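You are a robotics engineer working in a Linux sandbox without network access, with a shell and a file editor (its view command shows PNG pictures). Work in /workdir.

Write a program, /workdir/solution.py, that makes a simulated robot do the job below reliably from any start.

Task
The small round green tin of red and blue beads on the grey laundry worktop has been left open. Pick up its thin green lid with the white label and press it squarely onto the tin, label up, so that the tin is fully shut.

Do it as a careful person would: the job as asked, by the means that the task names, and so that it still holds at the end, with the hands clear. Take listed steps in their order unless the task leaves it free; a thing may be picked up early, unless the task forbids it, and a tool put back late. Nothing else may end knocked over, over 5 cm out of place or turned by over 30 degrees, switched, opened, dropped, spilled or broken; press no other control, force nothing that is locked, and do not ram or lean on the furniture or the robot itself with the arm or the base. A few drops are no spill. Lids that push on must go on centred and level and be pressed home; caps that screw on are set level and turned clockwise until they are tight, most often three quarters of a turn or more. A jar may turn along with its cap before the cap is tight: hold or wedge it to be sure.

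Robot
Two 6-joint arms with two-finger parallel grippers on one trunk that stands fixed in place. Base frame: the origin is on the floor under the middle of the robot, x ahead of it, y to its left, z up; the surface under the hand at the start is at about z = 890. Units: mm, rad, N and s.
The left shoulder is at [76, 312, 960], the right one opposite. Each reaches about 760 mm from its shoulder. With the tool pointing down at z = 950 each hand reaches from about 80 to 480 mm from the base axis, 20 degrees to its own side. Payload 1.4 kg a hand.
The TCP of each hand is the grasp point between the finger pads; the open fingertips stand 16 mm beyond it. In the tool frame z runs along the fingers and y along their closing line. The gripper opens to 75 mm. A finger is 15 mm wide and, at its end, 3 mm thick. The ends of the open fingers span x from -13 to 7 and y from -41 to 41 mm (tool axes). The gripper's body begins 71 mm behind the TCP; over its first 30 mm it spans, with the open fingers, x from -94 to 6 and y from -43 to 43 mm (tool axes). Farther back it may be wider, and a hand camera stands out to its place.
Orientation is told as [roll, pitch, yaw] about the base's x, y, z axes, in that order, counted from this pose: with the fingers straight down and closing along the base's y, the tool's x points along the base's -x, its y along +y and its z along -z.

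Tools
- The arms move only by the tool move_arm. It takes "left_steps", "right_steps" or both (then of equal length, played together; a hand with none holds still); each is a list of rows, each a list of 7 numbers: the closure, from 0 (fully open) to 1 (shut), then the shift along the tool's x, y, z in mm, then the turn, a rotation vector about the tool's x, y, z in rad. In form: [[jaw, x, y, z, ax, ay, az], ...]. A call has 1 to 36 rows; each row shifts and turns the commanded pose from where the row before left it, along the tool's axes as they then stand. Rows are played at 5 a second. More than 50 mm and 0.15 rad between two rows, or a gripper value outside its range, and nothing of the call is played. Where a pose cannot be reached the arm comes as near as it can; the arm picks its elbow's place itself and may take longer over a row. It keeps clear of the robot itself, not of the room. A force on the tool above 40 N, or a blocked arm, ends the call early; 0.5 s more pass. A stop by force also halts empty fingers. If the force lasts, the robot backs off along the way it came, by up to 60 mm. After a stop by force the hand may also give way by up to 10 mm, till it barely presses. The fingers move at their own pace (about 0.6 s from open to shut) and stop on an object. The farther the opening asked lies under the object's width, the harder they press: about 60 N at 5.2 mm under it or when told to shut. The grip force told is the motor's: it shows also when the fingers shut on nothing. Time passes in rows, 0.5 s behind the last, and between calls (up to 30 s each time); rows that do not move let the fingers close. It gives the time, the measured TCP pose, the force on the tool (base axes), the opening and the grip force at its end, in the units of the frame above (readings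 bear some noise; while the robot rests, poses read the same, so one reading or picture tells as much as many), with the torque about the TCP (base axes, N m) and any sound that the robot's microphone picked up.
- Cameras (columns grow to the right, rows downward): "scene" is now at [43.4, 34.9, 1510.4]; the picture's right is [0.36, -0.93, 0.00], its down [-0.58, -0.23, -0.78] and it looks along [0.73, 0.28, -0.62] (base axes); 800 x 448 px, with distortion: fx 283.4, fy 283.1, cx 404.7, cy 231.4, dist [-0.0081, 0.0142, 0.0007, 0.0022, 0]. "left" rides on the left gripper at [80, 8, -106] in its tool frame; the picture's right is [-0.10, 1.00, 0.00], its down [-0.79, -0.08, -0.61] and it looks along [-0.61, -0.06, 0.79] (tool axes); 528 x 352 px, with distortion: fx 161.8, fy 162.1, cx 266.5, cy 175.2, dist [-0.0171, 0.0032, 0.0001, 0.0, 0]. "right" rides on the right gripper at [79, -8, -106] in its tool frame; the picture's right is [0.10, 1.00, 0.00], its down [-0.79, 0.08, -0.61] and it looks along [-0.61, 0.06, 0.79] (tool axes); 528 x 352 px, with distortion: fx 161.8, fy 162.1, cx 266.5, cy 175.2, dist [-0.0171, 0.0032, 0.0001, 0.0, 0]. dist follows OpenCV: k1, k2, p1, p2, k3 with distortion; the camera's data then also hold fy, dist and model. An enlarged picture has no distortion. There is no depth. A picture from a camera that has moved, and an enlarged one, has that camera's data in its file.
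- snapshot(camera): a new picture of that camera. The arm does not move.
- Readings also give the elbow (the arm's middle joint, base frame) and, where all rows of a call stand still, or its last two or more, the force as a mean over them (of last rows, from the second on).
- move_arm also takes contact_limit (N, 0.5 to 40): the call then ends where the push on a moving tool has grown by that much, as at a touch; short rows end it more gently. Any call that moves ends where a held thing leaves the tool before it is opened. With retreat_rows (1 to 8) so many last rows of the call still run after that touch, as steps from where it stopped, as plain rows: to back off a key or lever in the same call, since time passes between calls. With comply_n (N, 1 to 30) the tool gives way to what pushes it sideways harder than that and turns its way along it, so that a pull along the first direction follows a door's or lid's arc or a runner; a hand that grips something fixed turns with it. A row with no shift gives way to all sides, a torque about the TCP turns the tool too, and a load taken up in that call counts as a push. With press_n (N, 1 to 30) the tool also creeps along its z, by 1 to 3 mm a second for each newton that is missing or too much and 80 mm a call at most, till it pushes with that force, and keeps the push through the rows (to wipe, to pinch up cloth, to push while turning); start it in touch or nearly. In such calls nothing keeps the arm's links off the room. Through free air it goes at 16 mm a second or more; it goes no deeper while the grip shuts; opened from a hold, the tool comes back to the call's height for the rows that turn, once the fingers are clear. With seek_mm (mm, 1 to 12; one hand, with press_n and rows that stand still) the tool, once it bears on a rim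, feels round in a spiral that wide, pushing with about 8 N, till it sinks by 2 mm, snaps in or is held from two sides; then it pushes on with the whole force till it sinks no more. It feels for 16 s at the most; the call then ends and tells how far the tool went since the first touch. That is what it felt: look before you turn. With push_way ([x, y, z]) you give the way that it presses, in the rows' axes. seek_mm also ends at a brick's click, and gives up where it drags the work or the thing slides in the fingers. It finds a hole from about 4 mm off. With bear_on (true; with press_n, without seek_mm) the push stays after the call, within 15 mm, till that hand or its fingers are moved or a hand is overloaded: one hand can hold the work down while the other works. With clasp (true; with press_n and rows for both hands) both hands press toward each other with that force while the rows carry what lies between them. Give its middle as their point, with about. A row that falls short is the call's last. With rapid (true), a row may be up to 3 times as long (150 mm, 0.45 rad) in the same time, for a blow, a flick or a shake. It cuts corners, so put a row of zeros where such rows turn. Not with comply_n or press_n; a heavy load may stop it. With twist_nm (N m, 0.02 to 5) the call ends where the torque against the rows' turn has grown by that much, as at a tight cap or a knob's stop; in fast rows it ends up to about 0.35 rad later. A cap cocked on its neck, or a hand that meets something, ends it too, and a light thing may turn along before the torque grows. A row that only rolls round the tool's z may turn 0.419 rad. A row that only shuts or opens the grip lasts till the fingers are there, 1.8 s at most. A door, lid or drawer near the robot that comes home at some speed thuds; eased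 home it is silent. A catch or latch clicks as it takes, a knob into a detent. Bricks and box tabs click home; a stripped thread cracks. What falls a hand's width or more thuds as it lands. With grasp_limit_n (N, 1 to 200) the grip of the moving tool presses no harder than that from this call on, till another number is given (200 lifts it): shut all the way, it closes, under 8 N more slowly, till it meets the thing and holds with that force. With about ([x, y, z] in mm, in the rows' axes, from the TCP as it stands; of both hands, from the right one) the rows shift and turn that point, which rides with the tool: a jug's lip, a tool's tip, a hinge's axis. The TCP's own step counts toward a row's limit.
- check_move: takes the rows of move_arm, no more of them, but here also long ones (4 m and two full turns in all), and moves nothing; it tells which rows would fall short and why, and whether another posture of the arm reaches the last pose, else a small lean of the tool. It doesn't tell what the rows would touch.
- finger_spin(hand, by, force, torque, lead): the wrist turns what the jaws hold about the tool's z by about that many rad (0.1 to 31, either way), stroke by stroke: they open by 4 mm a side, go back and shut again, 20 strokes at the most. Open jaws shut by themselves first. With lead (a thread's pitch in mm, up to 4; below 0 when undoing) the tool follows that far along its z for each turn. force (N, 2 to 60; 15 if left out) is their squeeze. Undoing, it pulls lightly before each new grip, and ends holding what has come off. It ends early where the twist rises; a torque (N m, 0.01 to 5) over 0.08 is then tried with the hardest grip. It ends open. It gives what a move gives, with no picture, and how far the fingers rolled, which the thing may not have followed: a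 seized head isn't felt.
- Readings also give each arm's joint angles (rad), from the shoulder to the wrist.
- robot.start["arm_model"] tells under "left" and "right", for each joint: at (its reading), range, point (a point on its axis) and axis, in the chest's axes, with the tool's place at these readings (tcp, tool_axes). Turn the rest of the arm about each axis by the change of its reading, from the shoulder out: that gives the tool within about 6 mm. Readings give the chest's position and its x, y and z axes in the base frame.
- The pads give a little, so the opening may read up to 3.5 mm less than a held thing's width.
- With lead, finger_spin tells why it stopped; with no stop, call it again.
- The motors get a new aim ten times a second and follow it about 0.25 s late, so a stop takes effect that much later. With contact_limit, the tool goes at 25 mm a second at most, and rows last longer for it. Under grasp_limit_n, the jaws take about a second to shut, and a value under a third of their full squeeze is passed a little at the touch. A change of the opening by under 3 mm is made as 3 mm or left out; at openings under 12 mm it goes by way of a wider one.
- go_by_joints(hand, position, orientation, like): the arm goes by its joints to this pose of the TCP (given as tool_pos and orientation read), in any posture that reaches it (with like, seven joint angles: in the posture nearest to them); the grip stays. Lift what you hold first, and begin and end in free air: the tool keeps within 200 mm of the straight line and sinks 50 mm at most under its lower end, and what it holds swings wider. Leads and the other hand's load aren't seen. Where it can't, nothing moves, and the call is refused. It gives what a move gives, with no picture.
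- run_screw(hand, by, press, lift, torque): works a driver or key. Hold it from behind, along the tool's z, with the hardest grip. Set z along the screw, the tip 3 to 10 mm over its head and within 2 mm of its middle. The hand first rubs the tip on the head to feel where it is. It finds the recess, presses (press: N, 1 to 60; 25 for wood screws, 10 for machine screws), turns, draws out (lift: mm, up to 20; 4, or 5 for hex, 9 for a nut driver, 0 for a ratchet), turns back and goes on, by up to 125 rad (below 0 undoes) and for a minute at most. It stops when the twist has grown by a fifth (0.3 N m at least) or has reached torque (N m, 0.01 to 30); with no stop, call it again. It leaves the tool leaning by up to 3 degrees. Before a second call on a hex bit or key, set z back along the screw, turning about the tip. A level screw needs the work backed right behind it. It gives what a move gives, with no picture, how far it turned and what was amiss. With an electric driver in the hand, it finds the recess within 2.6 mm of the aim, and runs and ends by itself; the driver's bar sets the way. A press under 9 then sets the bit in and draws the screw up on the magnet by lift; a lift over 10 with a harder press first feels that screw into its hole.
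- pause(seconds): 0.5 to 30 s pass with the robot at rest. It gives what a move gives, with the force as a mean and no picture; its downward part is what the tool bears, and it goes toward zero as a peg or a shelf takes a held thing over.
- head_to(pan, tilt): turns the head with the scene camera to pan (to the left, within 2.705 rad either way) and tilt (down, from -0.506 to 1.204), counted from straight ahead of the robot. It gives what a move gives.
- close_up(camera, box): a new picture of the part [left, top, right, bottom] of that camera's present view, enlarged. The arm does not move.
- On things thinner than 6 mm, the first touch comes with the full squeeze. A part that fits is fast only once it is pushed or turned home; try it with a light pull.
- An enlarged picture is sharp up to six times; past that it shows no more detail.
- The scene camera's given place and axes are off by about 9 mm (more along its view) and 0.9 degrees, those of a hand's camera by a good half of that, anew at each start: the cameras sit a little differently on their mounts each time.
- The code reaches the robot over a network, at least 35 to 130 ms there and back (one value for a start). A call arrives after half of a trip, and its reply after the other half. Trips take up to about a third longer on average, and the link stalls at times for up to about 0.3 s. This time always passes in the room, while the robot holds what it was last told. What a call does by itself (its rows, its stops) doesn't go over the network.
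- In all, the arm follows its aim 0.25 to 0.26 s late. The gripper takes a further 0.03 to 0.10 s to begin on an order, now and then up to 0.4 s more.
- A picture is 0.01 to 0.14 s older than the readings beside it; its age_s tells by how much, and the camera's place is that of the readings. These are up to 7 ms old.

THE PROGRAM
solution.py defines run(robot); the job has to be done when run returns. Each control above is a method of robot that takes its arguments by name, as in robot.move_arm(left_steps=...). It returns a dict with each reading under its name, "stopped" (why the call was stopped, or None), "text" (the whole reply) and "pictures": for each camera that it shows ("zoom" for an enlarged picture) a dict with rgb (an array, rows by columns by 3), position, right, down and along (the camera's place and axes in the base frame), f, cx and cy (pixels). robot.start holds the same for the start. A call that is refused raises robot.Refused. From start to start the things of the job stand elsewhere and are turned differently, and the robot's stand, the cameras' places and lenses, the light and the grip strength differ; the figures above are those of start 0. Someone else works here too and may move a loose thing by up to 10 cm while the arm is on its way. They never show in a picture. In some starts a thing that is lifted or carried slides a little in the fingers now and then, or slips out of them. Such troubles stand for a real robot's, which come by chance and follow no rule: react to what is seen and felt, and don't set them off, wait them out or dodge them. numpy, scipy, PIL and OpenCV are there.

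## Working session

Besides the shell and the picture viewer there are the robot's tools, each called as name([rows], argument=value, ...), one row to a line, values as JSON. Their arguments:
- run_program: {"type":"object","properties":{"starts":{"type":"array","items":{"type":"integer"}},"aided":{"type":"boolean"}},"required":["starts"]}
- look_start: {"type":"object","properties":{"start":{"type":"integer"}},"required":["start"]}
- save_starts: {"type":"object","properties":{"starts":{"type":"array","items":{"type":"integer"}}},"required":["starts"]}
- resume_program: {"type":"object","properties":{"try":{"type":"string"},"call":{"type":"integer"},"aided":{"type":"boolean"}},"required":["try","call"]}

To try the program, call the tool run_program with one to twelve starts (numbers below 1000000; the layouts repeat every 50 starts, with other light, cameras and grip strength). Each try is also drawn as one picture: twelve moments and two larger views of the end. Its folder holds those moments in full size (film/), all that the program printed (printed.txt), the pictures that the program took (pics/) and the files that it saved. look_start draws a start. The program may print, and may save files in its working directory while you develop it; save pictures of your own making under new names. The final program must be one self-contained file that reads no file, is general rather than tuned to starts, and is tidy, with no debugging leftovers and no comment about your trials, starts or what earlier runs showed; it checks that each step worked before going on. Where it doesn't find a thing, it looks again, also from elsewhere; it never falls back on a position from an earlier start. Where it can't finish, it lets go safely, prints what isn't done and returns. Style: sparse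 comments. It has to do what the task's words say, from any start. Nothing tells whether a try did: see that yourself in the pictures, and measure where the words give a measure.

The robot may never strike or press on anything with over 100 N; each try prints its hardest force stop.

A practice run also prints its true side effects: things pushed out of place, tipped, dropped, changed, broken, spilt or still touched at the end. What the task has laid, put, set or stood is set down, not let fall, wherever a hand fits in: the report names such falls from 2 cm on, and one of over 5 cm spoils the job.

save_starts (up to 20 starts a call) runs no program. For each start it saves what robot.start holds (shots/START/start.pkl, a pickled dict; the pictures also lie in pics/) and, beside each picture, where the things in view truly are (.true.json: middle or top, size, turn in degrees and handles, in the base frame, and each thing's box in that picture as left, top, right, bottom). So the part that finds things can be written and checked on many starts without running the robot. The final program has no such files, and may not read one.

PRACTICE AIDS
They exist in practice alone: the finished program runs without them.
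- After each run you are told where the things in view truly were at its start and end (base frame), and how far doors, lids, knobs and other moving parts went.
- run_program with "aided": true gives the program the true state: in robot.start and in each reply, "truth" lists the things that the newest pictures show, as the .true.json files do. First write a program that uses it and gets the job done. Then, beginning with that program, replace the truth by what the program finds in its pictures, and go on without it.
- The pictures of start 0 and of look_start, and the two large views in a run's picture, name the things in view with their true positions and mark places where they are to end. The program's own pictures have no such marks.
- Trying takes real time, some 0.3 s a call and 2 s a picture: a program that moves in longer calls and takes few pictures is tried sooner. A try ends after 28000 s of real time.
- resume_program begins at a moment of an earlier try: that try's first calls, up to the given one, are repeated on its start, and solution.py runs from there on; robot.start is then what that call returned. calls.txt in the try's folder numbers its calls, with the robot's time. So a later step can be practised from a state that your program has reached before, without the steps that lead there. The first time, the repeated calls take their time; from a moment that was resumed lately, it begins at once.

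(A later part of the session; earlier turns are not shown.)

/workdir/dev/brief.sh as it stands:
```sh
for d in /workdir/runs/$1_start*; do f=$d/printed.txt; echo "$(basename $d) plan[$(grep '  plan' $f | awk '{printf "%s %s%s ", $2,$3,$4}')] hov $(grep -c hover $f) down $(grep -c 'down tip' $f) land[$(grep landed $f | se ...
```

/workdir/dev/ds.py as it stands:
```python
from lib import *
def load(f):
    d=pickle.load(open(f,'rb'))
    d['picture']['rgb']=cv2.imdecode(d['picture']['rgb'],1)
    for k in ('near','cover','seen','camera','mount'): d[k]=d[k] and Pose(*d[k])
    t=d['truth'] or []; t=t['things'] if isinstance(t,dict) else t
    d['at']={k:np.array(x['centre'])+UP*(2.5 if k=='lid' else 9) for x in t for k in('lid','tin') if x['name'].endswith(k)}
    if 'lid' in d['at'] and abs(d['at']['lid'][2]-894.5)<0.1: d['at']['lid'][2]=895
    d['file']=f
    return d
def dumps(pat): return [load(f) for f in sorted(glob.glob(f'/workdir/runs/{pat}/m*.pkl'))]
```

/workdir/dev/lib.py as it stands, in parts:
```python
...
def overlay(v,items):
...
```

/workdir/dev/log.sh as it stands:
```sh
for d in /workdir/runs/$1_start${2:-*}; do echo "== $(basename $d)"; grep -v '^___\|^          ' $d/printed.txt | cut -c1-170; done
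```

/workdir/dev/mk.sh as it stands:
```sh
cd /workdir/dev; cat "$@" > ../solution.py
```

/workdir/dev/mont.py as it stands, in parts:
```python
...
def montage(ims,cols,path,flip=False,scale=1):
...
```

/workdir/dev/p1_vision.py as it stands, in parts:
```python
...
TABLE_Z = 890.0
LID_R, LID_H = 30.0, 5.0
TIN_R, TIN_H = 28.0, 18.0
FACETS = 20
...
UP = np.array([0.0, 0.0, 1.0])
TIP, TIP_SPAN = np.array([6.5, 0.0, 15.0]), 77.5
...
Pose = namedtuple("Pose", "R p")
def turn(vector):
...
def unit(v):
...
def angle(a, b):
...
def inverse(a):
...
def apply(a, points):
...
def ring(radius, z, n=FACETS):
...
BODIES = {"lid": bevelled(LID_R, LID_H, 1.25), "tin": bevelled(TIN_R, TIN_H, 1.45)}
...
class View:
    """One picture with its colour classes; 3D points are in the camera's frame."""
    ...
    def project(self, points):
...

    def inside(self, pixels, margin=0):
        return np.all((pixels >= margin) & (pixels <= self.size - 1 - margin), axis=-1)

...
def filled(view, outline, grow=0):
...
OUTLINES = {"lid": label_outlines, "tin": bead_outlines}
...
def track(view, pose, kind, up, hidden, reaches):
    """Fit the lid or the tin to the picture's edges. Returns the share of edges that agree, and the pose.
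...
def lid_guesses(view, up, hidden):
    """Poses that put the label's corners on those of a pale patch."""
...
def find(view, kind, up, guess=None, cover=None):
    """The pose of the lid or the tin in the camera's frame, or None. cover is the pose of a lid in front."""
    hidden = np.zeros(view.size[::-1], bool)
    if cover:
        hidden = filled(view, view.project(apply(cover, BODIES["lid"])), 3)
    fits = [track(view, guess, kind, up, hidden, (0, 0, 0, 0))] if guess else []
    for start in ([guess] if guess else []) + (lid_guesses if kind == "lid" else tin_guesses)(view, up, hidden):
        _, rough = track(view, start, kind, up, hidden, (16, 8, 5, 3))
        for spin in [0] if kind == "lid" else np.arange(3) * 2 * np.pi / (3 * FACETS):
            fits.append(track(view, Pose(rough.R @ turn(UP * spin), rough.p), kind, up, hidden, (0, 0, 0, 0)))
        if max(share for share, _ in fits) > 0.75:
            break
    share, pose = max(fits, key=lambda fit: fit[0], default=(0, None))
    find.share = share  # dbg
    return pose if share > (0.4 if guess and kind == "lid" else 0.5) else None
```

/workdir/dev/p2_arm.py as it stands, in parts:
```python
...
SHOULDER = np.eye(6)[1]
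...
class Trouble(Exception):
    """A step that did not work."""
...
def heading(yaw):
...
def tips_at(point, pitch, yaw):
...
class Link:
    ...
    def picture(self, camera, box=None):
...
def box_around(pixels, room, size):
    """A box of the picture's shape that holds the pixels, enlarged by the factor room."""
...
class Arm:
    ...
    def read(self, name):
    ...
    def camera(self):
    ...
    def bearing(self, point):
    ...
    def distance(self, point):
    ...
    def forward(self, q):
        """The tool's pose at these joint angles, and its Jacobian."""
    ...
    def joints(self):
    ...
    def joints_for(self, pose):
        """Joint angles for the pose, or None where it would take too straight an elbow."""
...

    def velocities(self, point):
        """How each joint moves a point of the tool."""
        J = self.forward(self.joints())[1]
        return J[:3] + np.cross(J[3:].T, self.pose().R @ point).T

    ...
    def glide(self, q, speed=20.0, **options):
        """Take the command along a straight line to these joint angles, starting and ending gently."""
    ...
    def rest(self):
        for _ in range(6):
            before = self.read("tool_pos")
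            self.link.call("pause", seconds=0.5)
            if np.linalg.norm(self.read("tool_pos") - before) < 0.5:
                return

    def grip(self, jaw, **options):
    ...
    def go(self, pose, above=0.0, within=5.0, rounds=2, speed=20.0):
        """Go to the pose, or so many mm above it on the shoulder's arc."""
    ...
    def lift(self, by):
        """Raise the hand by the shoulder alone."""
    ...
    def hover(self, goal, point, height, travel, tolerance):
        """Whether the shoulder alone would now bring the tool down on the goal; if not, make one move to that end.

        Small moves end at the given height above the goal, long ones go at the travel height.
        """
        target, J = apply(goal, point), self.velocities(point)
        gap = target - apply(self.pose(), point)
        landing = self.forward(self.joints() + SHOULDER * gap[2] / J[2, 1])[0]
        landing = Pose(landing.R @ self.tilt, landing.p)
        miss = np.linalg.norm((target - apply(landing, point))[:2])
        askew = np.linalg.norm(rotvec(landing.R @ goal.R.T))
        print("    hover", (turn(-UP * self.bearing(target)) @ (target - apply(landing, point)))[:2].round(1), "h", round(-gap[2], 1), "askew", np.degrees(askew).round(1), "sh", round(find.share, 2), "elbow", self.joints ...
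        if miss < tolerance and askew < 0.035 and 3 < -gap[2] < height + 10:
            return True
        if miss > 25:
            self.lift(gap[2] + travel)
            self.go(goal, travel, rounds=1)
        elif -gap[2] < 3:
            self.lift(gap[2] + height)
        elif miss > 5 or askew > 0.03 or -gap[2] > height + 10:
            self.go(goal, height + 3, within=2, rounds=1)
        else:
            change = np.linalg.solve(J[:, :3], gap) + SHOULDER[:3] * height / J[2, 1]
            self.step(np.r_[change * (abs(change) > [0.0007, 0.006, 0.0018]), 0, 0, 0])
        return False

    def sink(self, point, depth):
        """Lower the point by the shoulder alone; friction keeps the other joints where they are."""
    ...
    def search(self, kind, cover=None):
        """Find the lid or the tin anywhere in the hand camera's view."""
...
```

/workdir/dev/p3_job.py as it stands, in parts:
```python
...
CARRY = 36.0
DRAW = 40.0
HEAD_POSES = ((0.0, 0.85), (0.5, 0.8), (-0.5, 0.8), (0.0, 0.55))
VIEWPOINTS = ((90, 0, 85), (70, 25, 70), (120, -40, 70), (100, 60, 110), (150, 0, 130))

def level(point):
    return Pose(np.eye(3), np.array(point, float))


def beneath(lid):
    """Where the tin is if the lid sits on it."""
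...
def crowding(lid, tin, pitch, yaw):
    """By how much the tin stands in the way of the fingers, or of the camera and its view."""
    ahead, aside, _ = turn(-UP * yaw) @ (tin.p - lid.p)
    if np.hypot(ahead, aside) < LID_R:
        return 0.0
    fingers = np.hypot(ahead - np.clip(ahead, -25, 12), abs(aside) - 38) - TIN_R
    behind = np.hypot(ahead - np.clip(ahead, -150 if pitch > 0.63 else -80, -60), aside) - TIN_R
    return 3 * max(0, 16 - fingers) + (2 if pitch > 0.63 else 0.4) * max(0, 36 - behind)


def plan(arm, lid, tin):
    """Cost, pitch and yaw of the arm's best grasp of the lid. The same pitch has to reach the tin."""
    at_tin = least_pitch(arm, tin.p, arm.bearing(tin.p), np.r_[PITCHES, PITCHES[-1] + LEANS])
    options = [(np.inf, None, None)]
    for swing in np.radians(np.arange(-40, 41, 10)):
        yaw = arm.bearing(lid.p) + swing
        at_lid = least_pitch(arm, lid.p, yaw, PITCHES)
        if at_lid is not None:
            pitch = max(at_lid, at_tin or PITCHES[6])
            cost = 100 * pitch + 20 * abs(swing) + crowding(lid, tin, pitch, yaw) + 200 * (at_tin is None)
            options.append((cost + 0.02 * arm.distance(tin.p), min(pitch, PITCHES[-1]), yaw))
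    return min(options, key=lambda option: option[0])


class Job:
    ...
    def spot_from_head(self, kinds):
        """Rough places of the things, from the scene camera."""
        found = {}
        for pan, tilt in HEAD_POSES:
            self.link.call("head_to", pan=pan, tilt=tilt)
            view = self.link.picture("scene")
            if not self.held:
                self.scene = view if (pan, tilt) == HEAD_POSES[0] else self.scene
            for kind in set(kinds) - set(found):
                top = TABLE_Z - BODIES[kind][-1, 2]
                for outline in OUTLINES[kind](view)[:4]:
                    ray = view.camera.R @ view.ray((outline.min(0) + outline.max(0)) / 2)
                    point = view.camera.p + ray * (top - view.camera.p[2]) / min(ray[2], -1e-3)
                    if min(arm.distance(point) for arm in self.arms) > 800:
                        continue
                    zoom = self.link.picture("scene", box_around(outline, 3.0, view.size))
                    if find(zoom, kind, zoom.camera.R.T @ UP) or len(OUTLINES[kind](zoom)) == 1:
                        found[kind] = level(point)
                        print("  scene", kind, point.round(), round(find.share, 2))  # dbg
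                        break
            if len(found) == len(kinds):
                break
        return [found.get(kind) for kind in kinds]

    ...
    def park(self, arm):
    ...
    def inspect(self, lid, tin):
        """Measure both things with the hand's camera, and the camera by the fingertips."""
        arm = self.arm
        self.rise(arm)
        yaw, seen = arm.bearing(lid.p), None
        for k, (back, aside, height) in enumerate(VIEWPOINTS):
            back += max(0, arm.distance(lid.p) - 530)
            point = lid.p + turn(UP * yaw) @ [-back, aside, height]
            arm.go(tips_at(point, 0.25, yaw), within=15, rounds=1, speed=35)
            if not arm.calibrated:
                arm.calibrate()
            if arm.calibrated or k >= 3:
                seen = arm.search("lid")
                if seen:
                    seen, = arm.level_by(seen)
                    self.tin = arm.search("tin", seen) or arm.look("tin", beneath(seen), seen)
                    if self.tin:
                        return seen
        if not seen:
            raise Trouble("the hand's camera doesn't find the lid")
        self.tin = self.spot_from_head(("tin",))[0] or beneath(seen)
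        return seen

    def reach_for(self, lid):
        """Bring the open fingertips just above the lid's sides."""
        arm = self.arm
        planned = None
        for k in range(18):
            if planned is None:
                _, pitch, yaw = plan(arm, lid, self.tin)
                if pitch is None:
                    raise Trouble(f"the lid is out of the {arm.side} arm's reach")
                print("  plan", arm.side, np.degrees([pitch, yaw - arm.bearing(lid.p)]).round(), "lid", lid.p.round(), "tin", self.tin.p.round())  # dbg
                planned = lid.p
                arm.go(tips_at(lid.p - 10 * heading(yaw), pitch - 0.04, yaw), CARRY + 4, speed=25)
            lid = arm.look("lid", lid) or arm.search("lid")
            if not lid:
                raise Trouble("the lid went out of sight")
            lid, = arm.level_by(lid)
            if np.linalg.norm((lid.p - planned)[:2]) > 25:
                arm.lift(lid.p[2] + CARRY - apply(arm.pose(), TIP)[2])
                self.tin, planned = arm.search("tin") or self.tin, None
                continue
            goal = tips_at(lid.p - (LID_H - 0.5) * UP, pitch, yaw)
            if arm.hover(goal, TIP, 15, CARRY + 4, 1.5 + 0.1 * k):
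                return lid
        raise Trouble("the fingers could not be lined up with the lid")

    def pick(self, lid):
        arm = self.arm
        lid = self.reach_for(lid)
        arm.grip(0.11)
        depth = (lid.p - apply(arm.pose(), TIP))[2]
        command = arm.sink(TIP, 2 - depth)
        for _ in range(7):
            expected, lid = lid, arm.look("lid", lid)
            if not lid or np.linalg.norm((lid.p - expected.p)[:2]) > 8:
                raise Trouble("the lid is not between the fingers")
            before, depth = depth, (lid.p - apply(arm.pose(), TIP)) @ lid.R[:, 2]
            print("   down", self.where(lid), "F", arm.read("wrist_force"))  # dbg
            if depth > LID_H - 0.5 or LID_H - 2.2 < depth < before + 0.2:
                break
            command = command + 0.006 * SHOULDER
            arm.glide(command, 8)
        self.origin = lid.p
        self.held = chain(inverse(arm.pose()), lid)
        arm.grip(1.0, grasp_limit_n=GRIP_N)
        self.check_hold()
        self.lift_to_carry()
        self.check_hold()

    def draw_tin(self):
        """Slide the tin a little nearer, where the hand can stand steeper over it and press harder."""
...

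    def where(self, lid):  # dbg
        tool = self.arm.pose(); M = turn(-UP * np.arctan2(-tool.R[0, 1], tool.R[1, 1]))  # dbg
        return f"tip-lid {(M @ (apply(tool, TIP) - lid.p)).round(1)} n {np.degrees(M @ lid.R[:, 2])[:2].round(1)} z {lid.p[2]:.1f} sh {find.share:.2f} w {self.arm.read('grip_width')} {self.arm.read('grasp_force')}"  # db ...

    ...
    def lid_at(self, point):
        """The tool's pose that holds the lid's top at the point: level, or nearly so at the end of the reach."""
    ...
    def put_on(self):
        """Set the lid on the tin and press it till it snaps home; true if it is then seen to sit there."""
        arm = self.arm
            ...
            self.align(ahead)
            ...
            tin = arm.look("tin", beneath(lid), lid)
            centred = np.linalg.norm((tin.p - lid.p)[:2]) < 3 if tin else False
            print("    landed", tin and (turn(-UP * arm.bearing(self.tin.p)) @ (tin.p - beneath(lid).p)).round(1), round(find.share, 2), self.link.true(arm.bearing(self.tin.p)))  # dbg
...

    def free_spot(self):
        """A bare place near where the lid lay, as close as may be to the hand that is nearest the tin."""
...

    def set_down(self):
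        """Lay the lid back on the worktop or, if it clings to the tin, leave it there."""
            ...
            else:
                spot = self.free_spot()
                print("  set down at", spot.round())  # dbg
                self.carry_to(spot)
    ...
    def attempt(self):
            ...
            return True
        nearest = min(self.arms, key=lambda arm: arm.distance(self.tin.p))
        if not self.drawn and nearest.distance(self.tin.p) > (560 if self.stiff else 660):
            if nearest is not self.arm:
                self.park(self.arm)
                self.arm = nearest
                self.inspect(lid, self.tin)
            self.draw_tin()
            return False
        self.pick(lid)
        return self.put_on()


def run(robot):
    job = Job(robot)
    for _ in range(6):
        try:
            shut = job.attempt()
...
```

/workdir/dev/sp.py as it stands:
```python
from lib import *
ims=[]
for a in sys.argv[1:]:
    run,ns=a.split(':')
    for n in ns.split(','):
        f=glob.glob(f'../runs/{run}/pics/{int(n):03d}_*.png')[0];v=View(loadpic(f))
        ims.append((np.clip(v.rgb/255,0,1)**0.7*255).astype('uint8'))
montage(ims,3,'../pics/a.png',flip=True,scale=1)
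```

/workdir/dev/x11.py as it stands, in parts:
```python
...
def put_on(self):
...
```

resume_program(try="033_start7", call=48)

```text
start 7: the program ran to its end; ended at 40 s after 0 calls; force stops 0; side effects: tin beads/cap is still touched; picture: runs/037_start7/film.png
truly, at the start (base frame, mm): small notions tin middle [596.0, -185.0, 899.0], turned 3.0 degrees; thimble middle [517.0, -250.0, 900.0], turned 90.0 degrees; sock middle [547.0, 345.0, 895.0], its own corners (two of the hem, then the upper outer ends) [[699.0, 463.0, 899.0], [497.0, 420.0, 892.0], [432.0, 182.0, 893.0], [511.0, 168.0, 894.0]], the middle of its top edge [576.0, 388.0, 892.0], 100% lying open; washing machine power button middle [304.0, -300.0, 760.0], slid to -0.0 (shut 0.0, open 2.0); laundry capsule middle [795.0, -233.0, 898.0], turned 151.0 degrees; notions tin lid middle [470.0, 20.0, 892.0], turned 90.0 degrees; laundry capsule middle [793.0, -172.0, 899.0], turned 131.0 degrees; washing machine program dial middle [296.0, -145.0, 776.0], turned to -0.0 degrees (shut 0.0, open 315.0); washing machine soap drawer middle [387.0, 36.0, 770.0], slid to 0.0 (shut 0.0, open 200.0); laundry capsule middle [800.0, -107.0, 898.0], turned 111.0 degrees; laundry capsule middle [793.0, -50.0, 899.0], turned 90.0 degrees
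truly, at the end (base frame, mm): small notions tin middle [596.0, -185.0, 899.0], turned 3.0 degrees; notions tin lid middle [564.0, -192.0, 928.0], turned 63.0 degrees; thimble middle [517.0, -250.0, 900.0], turned 90.0 degrees; laundry capsule middle [793.0, -172.0, 899.0], turned 131.0 degrees; laundry capsule middle [795.0, -233.0, 898.0], turned 151.0 degrees; laundry capsule middle [800.0, -107.0, 898.0], turned 111.0 degrees; sock middle [547.0, 345.0, 895.0], its own corners (two of the hem, then the upper outer ends) [[699.0, 463.0, 899.0], [497.0, 420.0, 892.0], [432.0, 182.0, 893.0], [511.0, 168.0, 894.0]], the middle of its top edge [576.0, 388.0, 892.0], 100% lying open; laundry capsule middle [793.0, -50.0, 899.0], turned 90.0 degrees; washing machine program dial middle [296.0, -145.0, 776.0], turned to -0.0 degrees (shut 0.0, open 315.0); washing machine power button middle [304.0, -300.0, 760.0], slid to -0.0 (shut 0.0, open 2.0); washing machine soap drawer middle [387.0, 36.0, 770.0], slid to 0.0 (shut 0.0, open 200.0); washer water valve middle [795.0, 70.0, 1078.0], turned to 0.0 degrees (shut 0.0, open 90.0); washing machine start button middle [304.0, -405.0, 760.0], slid to -0.0 (shut 0.0, open 2.0)
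truly, parts that move: washing machine power button slides from 0 (shut) to 2 (open) mm: -0 at the start, -0 to -0 on the way, -0 at the end; washing machine program dial turns from 0 (shut) to 315 (open) degrees: -0 at the start, -0 to -0 on the way, -0 at the end; washing machine soap drawer slides from 0 (shut) to 200 (open) mm: 0 at the start, 0 to 0 on the way, 0 at the end; washer water valve turns from 0 (shut) to 90 (open) degrees: 0 at the start, 0 to 0 on the way, 0 at the end; washing machine start button slides from 0 (shut) to 2 (open) mm: -0 at the start, -0 to -0 on the way, -0 at the end
39.7 [563.9, -189.2, 952.4]
```

```bash
cd /workdir/dev; sh mk.sh p1_vision.py p2_arm.py p3_job.py; cat sd.py; python - <<'E'
from ds import *
for s in (4,6,8,9):
    print(s,[(int(d['file'][-7:-4]),d['kind'],round(d['share'],2)) for d in dumps(f'033_start{s}') if d['clock']>55][:9])
E
```

```text
from ds import *
from an21 import sc
ims=[]
for a in sys.argv[1:]:
    run,ns=a.split(':')
    for n in ns.split(','):
        d=load(f'../runs/{run}/m{int(n):03d}.pkl');v=View(d['picture']);near=sc(d['near'],d['kind'],run);cover=sc(d['cover'],'lid',run)
        p=find(v,d['kind'],near.R[:,2] if near else d['camera'].R.T@UP,near,cover);print(run,n,d['kind'],round(find.share,2),p and p.p.round(1),near and near.p.round(1))
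        im=overlay(v,[(d['kind'],p or near)]);ims.append((np.clip(im/255,0,1)**0.75*255).astype('uint8'))
montage(ims,2,'../pics/a.png',flip=True,scale=1.3)
4 [(27, 'lid', np.float64(0.28))]
6 [(15, 'lid', np.float64(0.26)), (16, 'lid', np.float64(0.24)), (17, 'lid', np.float64(0.19)), (18, 'lid', np.float64(0.24)), (19, 'lid', np.float64(0.21)), (20, 'lid', np.float64(0.26)), (21, 'lid', np.float64(0.23)), (22, 'lid', np.float64(0.27)), (23, 'lid', np.float64(0.28))]
8 []
9 [(17, 'lid', np.float64(0.25)), (18, 'lid', np.float64(0.07)), (19, 'lid', np.float64(0.29)), (20, 'lid', np.float64(0.26)), (21, 'lid', np.float64(0.24)), (22, 'lid', np.float64(0.27)), (23, 'lid', np.float64(0.05)), (24, 'lid', np.float64(0.29)), (25, 'lid', np.float64(0.26))]
```

```bash
cd /workdir/dev; sh log.sh 033 8 | sed -n '/DROP/,$p' | head -8; ls ../runs/033_start8/pics/*png | tail -22 | xargs -n1 basename | tr '\n' ' '; python sp.py 033_start4:$(ls ../runs/033_start4/pics/*zoom.png | sed -n '22p;25p' | xargs -n1 basename | cut -c1-3 | paste -sd,) >/dev/null; python - <<'E'
from ds import *
ims=[]
for s,ns in ((4,(27,)),(6,(15,16,17)),(9,(17,19))):
    for n in ns:
        d=load(f'../runs/033_start{s}/m{n:03d}.pkl');v=View(d['picture']);up=d['camera'].R.T@UP
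        hid=np.zeros(v.size[::-1],bool)
        gs=lid_guesses(v,up,hid)
        print(s,n,[(np.degrees(angle(g.R[:,2],up)).round(),g.p.round()) for g in gs])
        best=None
        for g in gs:
            for u in (up,g.R[:,2]):
                _,r=track(v,g,'lid',u,hid,(16,8,5,3));sh,p=track(v,r,'lid',u,hid,(0,0,0,0))
                print('    ',round(sh,2),np.degrees(angle(p.R[:,2],up)).round(1))
                if best is None or sh>best[0]: best=(sh,p)
        ims.append((np.clip(overlay(v,[('lid',best and best[1])])/255,0,1)**0.75*255).astype('uint8'))
montage(ims,3,'../pics/a.png',flip=True,scale=1)
E
```

```text
DROP (35, 20)
Starting over: test drop.
  scene lid [699.  39. 894.] 0.24
  scene tin [632.  37. 907.] 0.92
Starting over: the hand's camera doesn't find the lid.
  scene lid [699.  39. 894.] 0.25
  scene tin [632.  37. 907.] 0.92
Starting over: the hand's camera doesn't find the lid.
123_zoom.png 127_left.png 130_left.png 135_left.png 138_left.png 141_left.png 147_scene.png 148_zoom.png 149_zoom.png 153_left.png 156_left.png 160_left.png 164_left.png 168_left.png 174_scene.png 175_zoom.png 176_zoom.png 180_left.png 183_left.png 186_left.png 189_left.png 193_left.png 4 27 [(np.float64(24.0), array([-15.,  41., 412.])), (np.float64(37.0), array([ -6.,  17., 177.]))]
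     0.28 0.5
     0.92 22.8
     0.2 0.2
     0.2 36.7
6 15 [(np.float64(13.0), array([-386., 1350., 4258.])), (np.float64(24.0), array([ -8.,  62., 375.])), (np.float64(38.0), array([ -3.,  26., 160.]))]
     0.0 13.5
     0.0 13.5
     0.26 0.3
     0.93 22.2
     0.13 0.4
     0.18 37.9
6 16 [(np.float64(24.0), array([-30.,  70., 352.])), (np.float64(40.0), array([-13.,  30., 153.]))]
     0.24 0.0
     0.92 21.9
     0.13 0.4
     0.18 38.9
6 17 [(np.float64(24.0), array([-64.,  64., 402.])), (np.float64(43.0), array([-28.,  28., 177.]))]
     0.19 0.2
     0.86 21.7
     0.04 0.1
     0.2 42.5
9 17 [(np.float64(19.0), array([ 29.,  15., 279.])), (np.float64(53.0), array([ 13.,   7., 125.]))]
     0.25 2.4
     0.87 19.0
     0.12 0.1
     0.2 52.4
9 19 [(np.float64(21.0), array([-13., -18., 343.])), (np.float64(50.0), array([ -6.,  -7., 143.]))]
     0.29 0.9
     0.9 19.1
     0.19 0.0
     0.2 48.8
```

View /workdir/pics/a.png

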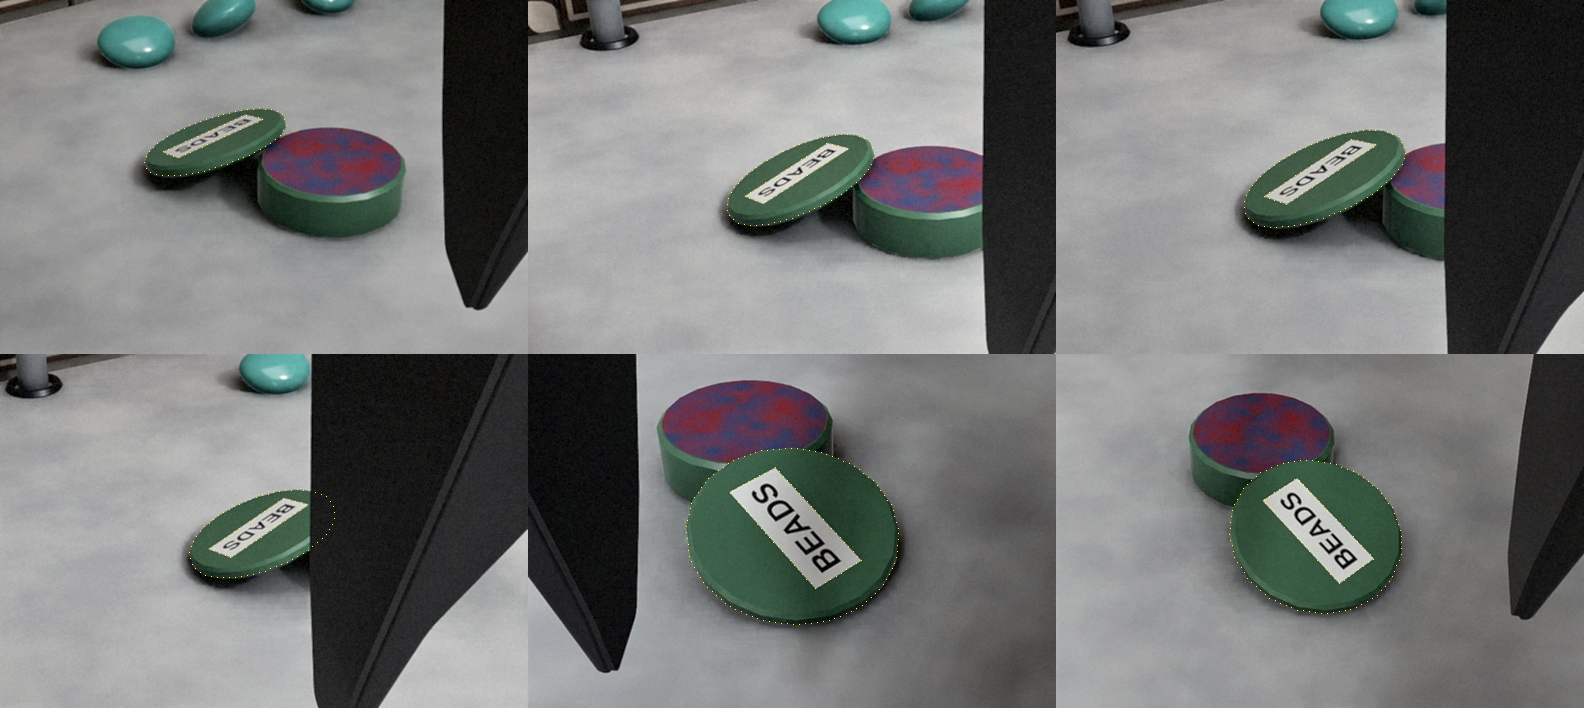

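```bash
cd /workdir/dev; cp p3_job.py p3_job.bak33; cp p1_vision.py p1_vision.bak33; python - <<'E'
v=open('p1_vision.py').read()
old=v[v.index("    fits = [track(view, guess"):v.index("    share, pose = max(fits")]
new='''    fits = [track(view, guess, kind, up, hidden, (0, 0, 0, 0))] if guess else []
    starts = ([guess] if guess else []) + (lid_guesses if kind == "lid" else tin_guesses)(view, up, hidden)
    tilted = [(start, start.R[:, 2]) for start in starts if angle(start.R[:, 2], up) > 0.12]
    for start, normal in [(start, up) for start in starts] + tilted:
        _, rough = track(view, start, kind, normal, hidden, (16, 8, 5, 3))
        for spin in [0] if kind == "lid" else np.arange(3) * 2 * np.pi / (3 * FACETS):
            fits.append(track(view, Pose(rough.R @ turn(UP * spin), rough.p), kind, normal, hidden, (0, 0, 0, 0)))
        if max(share for share, _ in fits) > 0.75:
            break
'''
open('p1_vision.py','w').write(v.replace(old,new))

s=open('p3_job.py').read()
def rep(a,b):
    global s
    assert s.count(a)==1,(a,s.count(a))
    s=s.replace(a,b)
rep('''def level(point):
    return Pose(np.eye(3), np.array(point, float))


''','''def apart(a, b):
    return np.hypot(*(a - b)[:2])


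def leans(lid):
    return angle(lid.R[:, 2], UP) > 0.18


''')
rep('''    return 3 * max(0, 16 - fingers)''','''    if fingers < 2:
        return np.inf
    return 3 * max(0, 16 - fingers)''')
rep("options = [(np.inf, None, None)]","options = [(1000 + arm.distance(lid.p), None, None)]")
rep('''                top = TABLE_Z - BODIES[kind][-1, 2]
                for outline in OUTLINES[kind](view)[:4]:
                    ray = view.camera.R @ view.ray((outline.min(0) + outline.max(0)) / 2)
                    point = view.camera.p + ray * (top - view.camera.p[2]) / min(ray[2], -1e-3)
                    if min(arm.distance(point) for arm in self.arms) > 800:
                        continue
                    zoom = self.link.picture("scene", box_around(outline, 3.0, view.size))
                    if find(zoom, kind, zoom.camera.R.T @ UP) or len(OUTLINES[kind](zoom)) == 1:
                        found[kind] = level(point)
                        print("  scene", kind, point.round(), round(find.share, 2))  # dbg
                        break
''','''                top = TABLE_Z + (LID_H if kind == "lid" else TIN_H)
                for outline in OUTLINES[kind](view)[:4]:
                    point = view.at_height(view.ray((outline.min(0) + outline.max(0)) / 2), top)
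                    if min(arm.distance(point) for arm in self.arms) > 800:
                        continue
                    zoom = self.link.picture("scene", box_around(outline, 3.0, view.size))
                    seen = find(zoom, kind, zoom.camera.R.T @ UP)
                    if seen:
                        R = zoom.camera.R @ seen.R
                        found[kind] = Pose(R, zoom.at_height(seen.p, top + LID_R * np.hypot(*R[:2, 2])))
                    elif len(OUTLINES[kind](zoom)) == 1:
                        found[kind] = Pose(np.eye(3), point)
                    if kind in found:
                        print("  scene", kind, found[kind].p.round(), np.degrees(angle(found[kind].R[:, 2], UP)).round(), round(find.share, 2))  # dbg
                        break
''')
rep('''        if not seen:
            raise Trouble("the hand's camera doesn't find the lid")
        self.tin = self.spot_from_head(("tin",))[0] or beneath(seen)
        return seen
''','''                elif leans(lid):
                    # A lid that slopes away hides its label from the low camera, but it rests on the tin.
                    self.tin = arm.search("tin")
                    if self.tin and apart(self.tin.p, tin.p) < 40:
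                        return Pose(lid.R, lid.p + self.tin.p - tin.p)
        if not seen:
            raise Trouble("the hand's camera doesn't find the lid")
        self.tin = self.spot_from_head(("tin",))[0] or beneath(seen)
        return seen
''')
rep('''    def where(self, lid):  # dbg''','''    def drag_lid(self, lid):
        """Draw the lid with the fingertips to where it lies flat, clear of the tin and in reach."""
        arm = self.arm
        origin = np.r_[lid.p[:2], self.tin.p[2] - TIN_H + LID_H]
        room = min(apart(origin, self.tin.p), 64)
        spot = self.free_spot(origin, [origin + way for way in ring(DRAG, 0)
                                       if all(apart(origin + s * way, self.tin.p) > room for s in (0.2, 0.6, 1))])
        yaw = arm.bearing(lid.p)
        paths = ([arm.joints_for(tips_at(point - short * heading(yaw), pitch, yaw)) for point in (lid.p, spot)]
                 for short in (0, 10, 18) for pitch in np.radians(np.arange(28, 53, 2)))
        path = next((path for path in paths if all(q is not None for q in path)), None)
        if not path:
            raise Trouble("the lid is out of reach")
        start = arm.pose_at(path[0])
        print("  drag", lid.p.round(), spot.round(), "tin", self.tin.p.round(), np.degrees(angle(start.R[:, 2], -UP)).round())  # dbg
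        arm.grip(0.8)
        arm.go(start, CARRY)
        arm.go(start, 20, within=3)
        command = arm.sink(TIP, (apply(arm.pose(), TIP) - lid.p)[2] + 22)
        print("   on lid", (apply(arm.pose(), TIP) - lid.p).round(), arm.read("wrist_force"))  # dbg
        arm.glide(command + path[1] - path[0], 8)
        print("   dragged", (apply(arm.pose(), TIP) - lid.p).round(), arm.read("wrist_force"))  # dbg
        arm.lift(30)

    def where(self, lid):  # dbg''')
old=s[s.index("    def free_spot"):s.index("    def set_down")]
rep(old,'''    def free_spot(self, origin, spots):
        """Of these spots for the lid, a bare one as close as may be to the hand that is nearest the tin."""
        taker = min(self.arms, key=lambda arm: arm.distance(self.tin.p))
        scene = self.scene

        def patch(point, radius):
            return filled(scene, scene.project(apply(inverse(scene.camera), point + ring(radius, 0))))

        edges = np.hypot(*np.gradient(cv2.GaussianBlur(np.log(scene.light + 0.1), (0, 0), 1.0)))
        edges[patch(origin, 65) | patch(self.tin.p, 65)] = 0

        def cost(point):
            clutter = edges[patch(point, 60)].max(initial=0.04) - 0.04
            return (max(taker.distance(point), 560) + 0.2 * apart(point, origin)
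                    + 4 * max(0, 120 - apart(point, self.tin.p)) + 3000 * clutter)

        return min(spots, key=cost, default=origin)

''')
rep('''                spot = self.free_spot()
''','''                spots = [self.origin + (x, y, 0) for x in range(-90, 1, 30) for y in range(-120, 121, 30)]
                spot = self.free_spot(self.origin, [
                    spot for spot in spots if self.arm.joints_for(self.lid_at(spot + TIN_H * UP)) is not None])
''')
old=s[s.index("        nearest = min(self.arms, key=lambda arm: arm.distance(self.tin.p))\n        if not self.drawn"):s.index("def run(robot)")]
rep(old,'''        nearest = min(self.arms, key=lambda arm: arm.distance(self.tin.p))
        if not (self.drawn or leans(lid)) and nearest.distance(self.tin.p) > (560 if self.stiff else 660):
            if nearest is not self.arm:
                self.park(self.arm)
                self.arm = nearest
                self.inspect(lid, self.tin)
            self.draw_tin()
        elif leans(lid) or plan(self.arm, lid, self.tin)[1] is None:
            self.drag_lid(lid)
        else:
            self.pick(lid)
            return self.put_on()
        return False


''')
rep("DRAW = 40.0\n","DRAW, DRAG = 40.0, 55.0\n")
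rep("for _ in range(6):\n        try:\n            shut","for _ in range(9):\n        try:\n            shut")
s=s.replace("np.linalg.norm((lid.p - planned)[:2])","apart(lid.p, planned)").replace("np.linalg.norm((lid.p - expected.p)[:2])","apart(lid.p, expected.p)").replace("centred = np.linalg.norm((tin.p - lid.p)[:2]) < 3 if tin else False","centred = bool(tin) and apart(tin.p, lid.p) < 3")
open('p3_job.py','w').write(s)

v=open('p1_vision.py').read()
v=v.replace('''    def inside(self, pixels''','''    def at_height(self, ray, z):
        """The point of the base frame where the ray comes down to that height."""
        ray = self.camera.R @ unit(ray)
        return self.camera.p + ray * (z - self.camera.p[2]) / min(ray[2], -1e-3)

    def inside(self, pixels''')
open('p1_vision.py','w').write(v)
s=open('p2_arm.py').read()
rep('''    def velocities(self''','''    def pose_at(self, q):
        pose = self.forward(q)[0]
        return Pose(pose.R @ self.tilt, pose.p)

    def velocities(self''')
rep('''        landing = self.forward(self.joints() + SHOULDER * gap[2] / J[2, 1])[0]
        landing = Pose(landing.R @ self.tilt, landing.p)
''','''        landing = self.pose_at(self.joints() + SHOULDER * gap[2] / J[2, 1])
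''')
open('p2_arm.py','w').write(s)
E
sed -i 's/^OFFS = .*/OFFS = {283.4:(0,38), 349.8:(-30,-20), 283.6:(28,-25), 299.3:(0,-36), 373.0:(18,0), 290.5:(-38,0), 380.2:(0,30), 293.0:(25,0), 361.4:(35, 20), 374.8:(0,-45), 347.7:(-20,35), 314.8:(-10,-58)}/' x11.py
grep -n 'level(' p3_job.py; sh mk.sh p1_vision.py p2_arm.py p3_job.py x11.py
sed -i "s/on already/on already\\\\|  drag \\\\|DROP/" brief.sh
```

```text
(no output)
```

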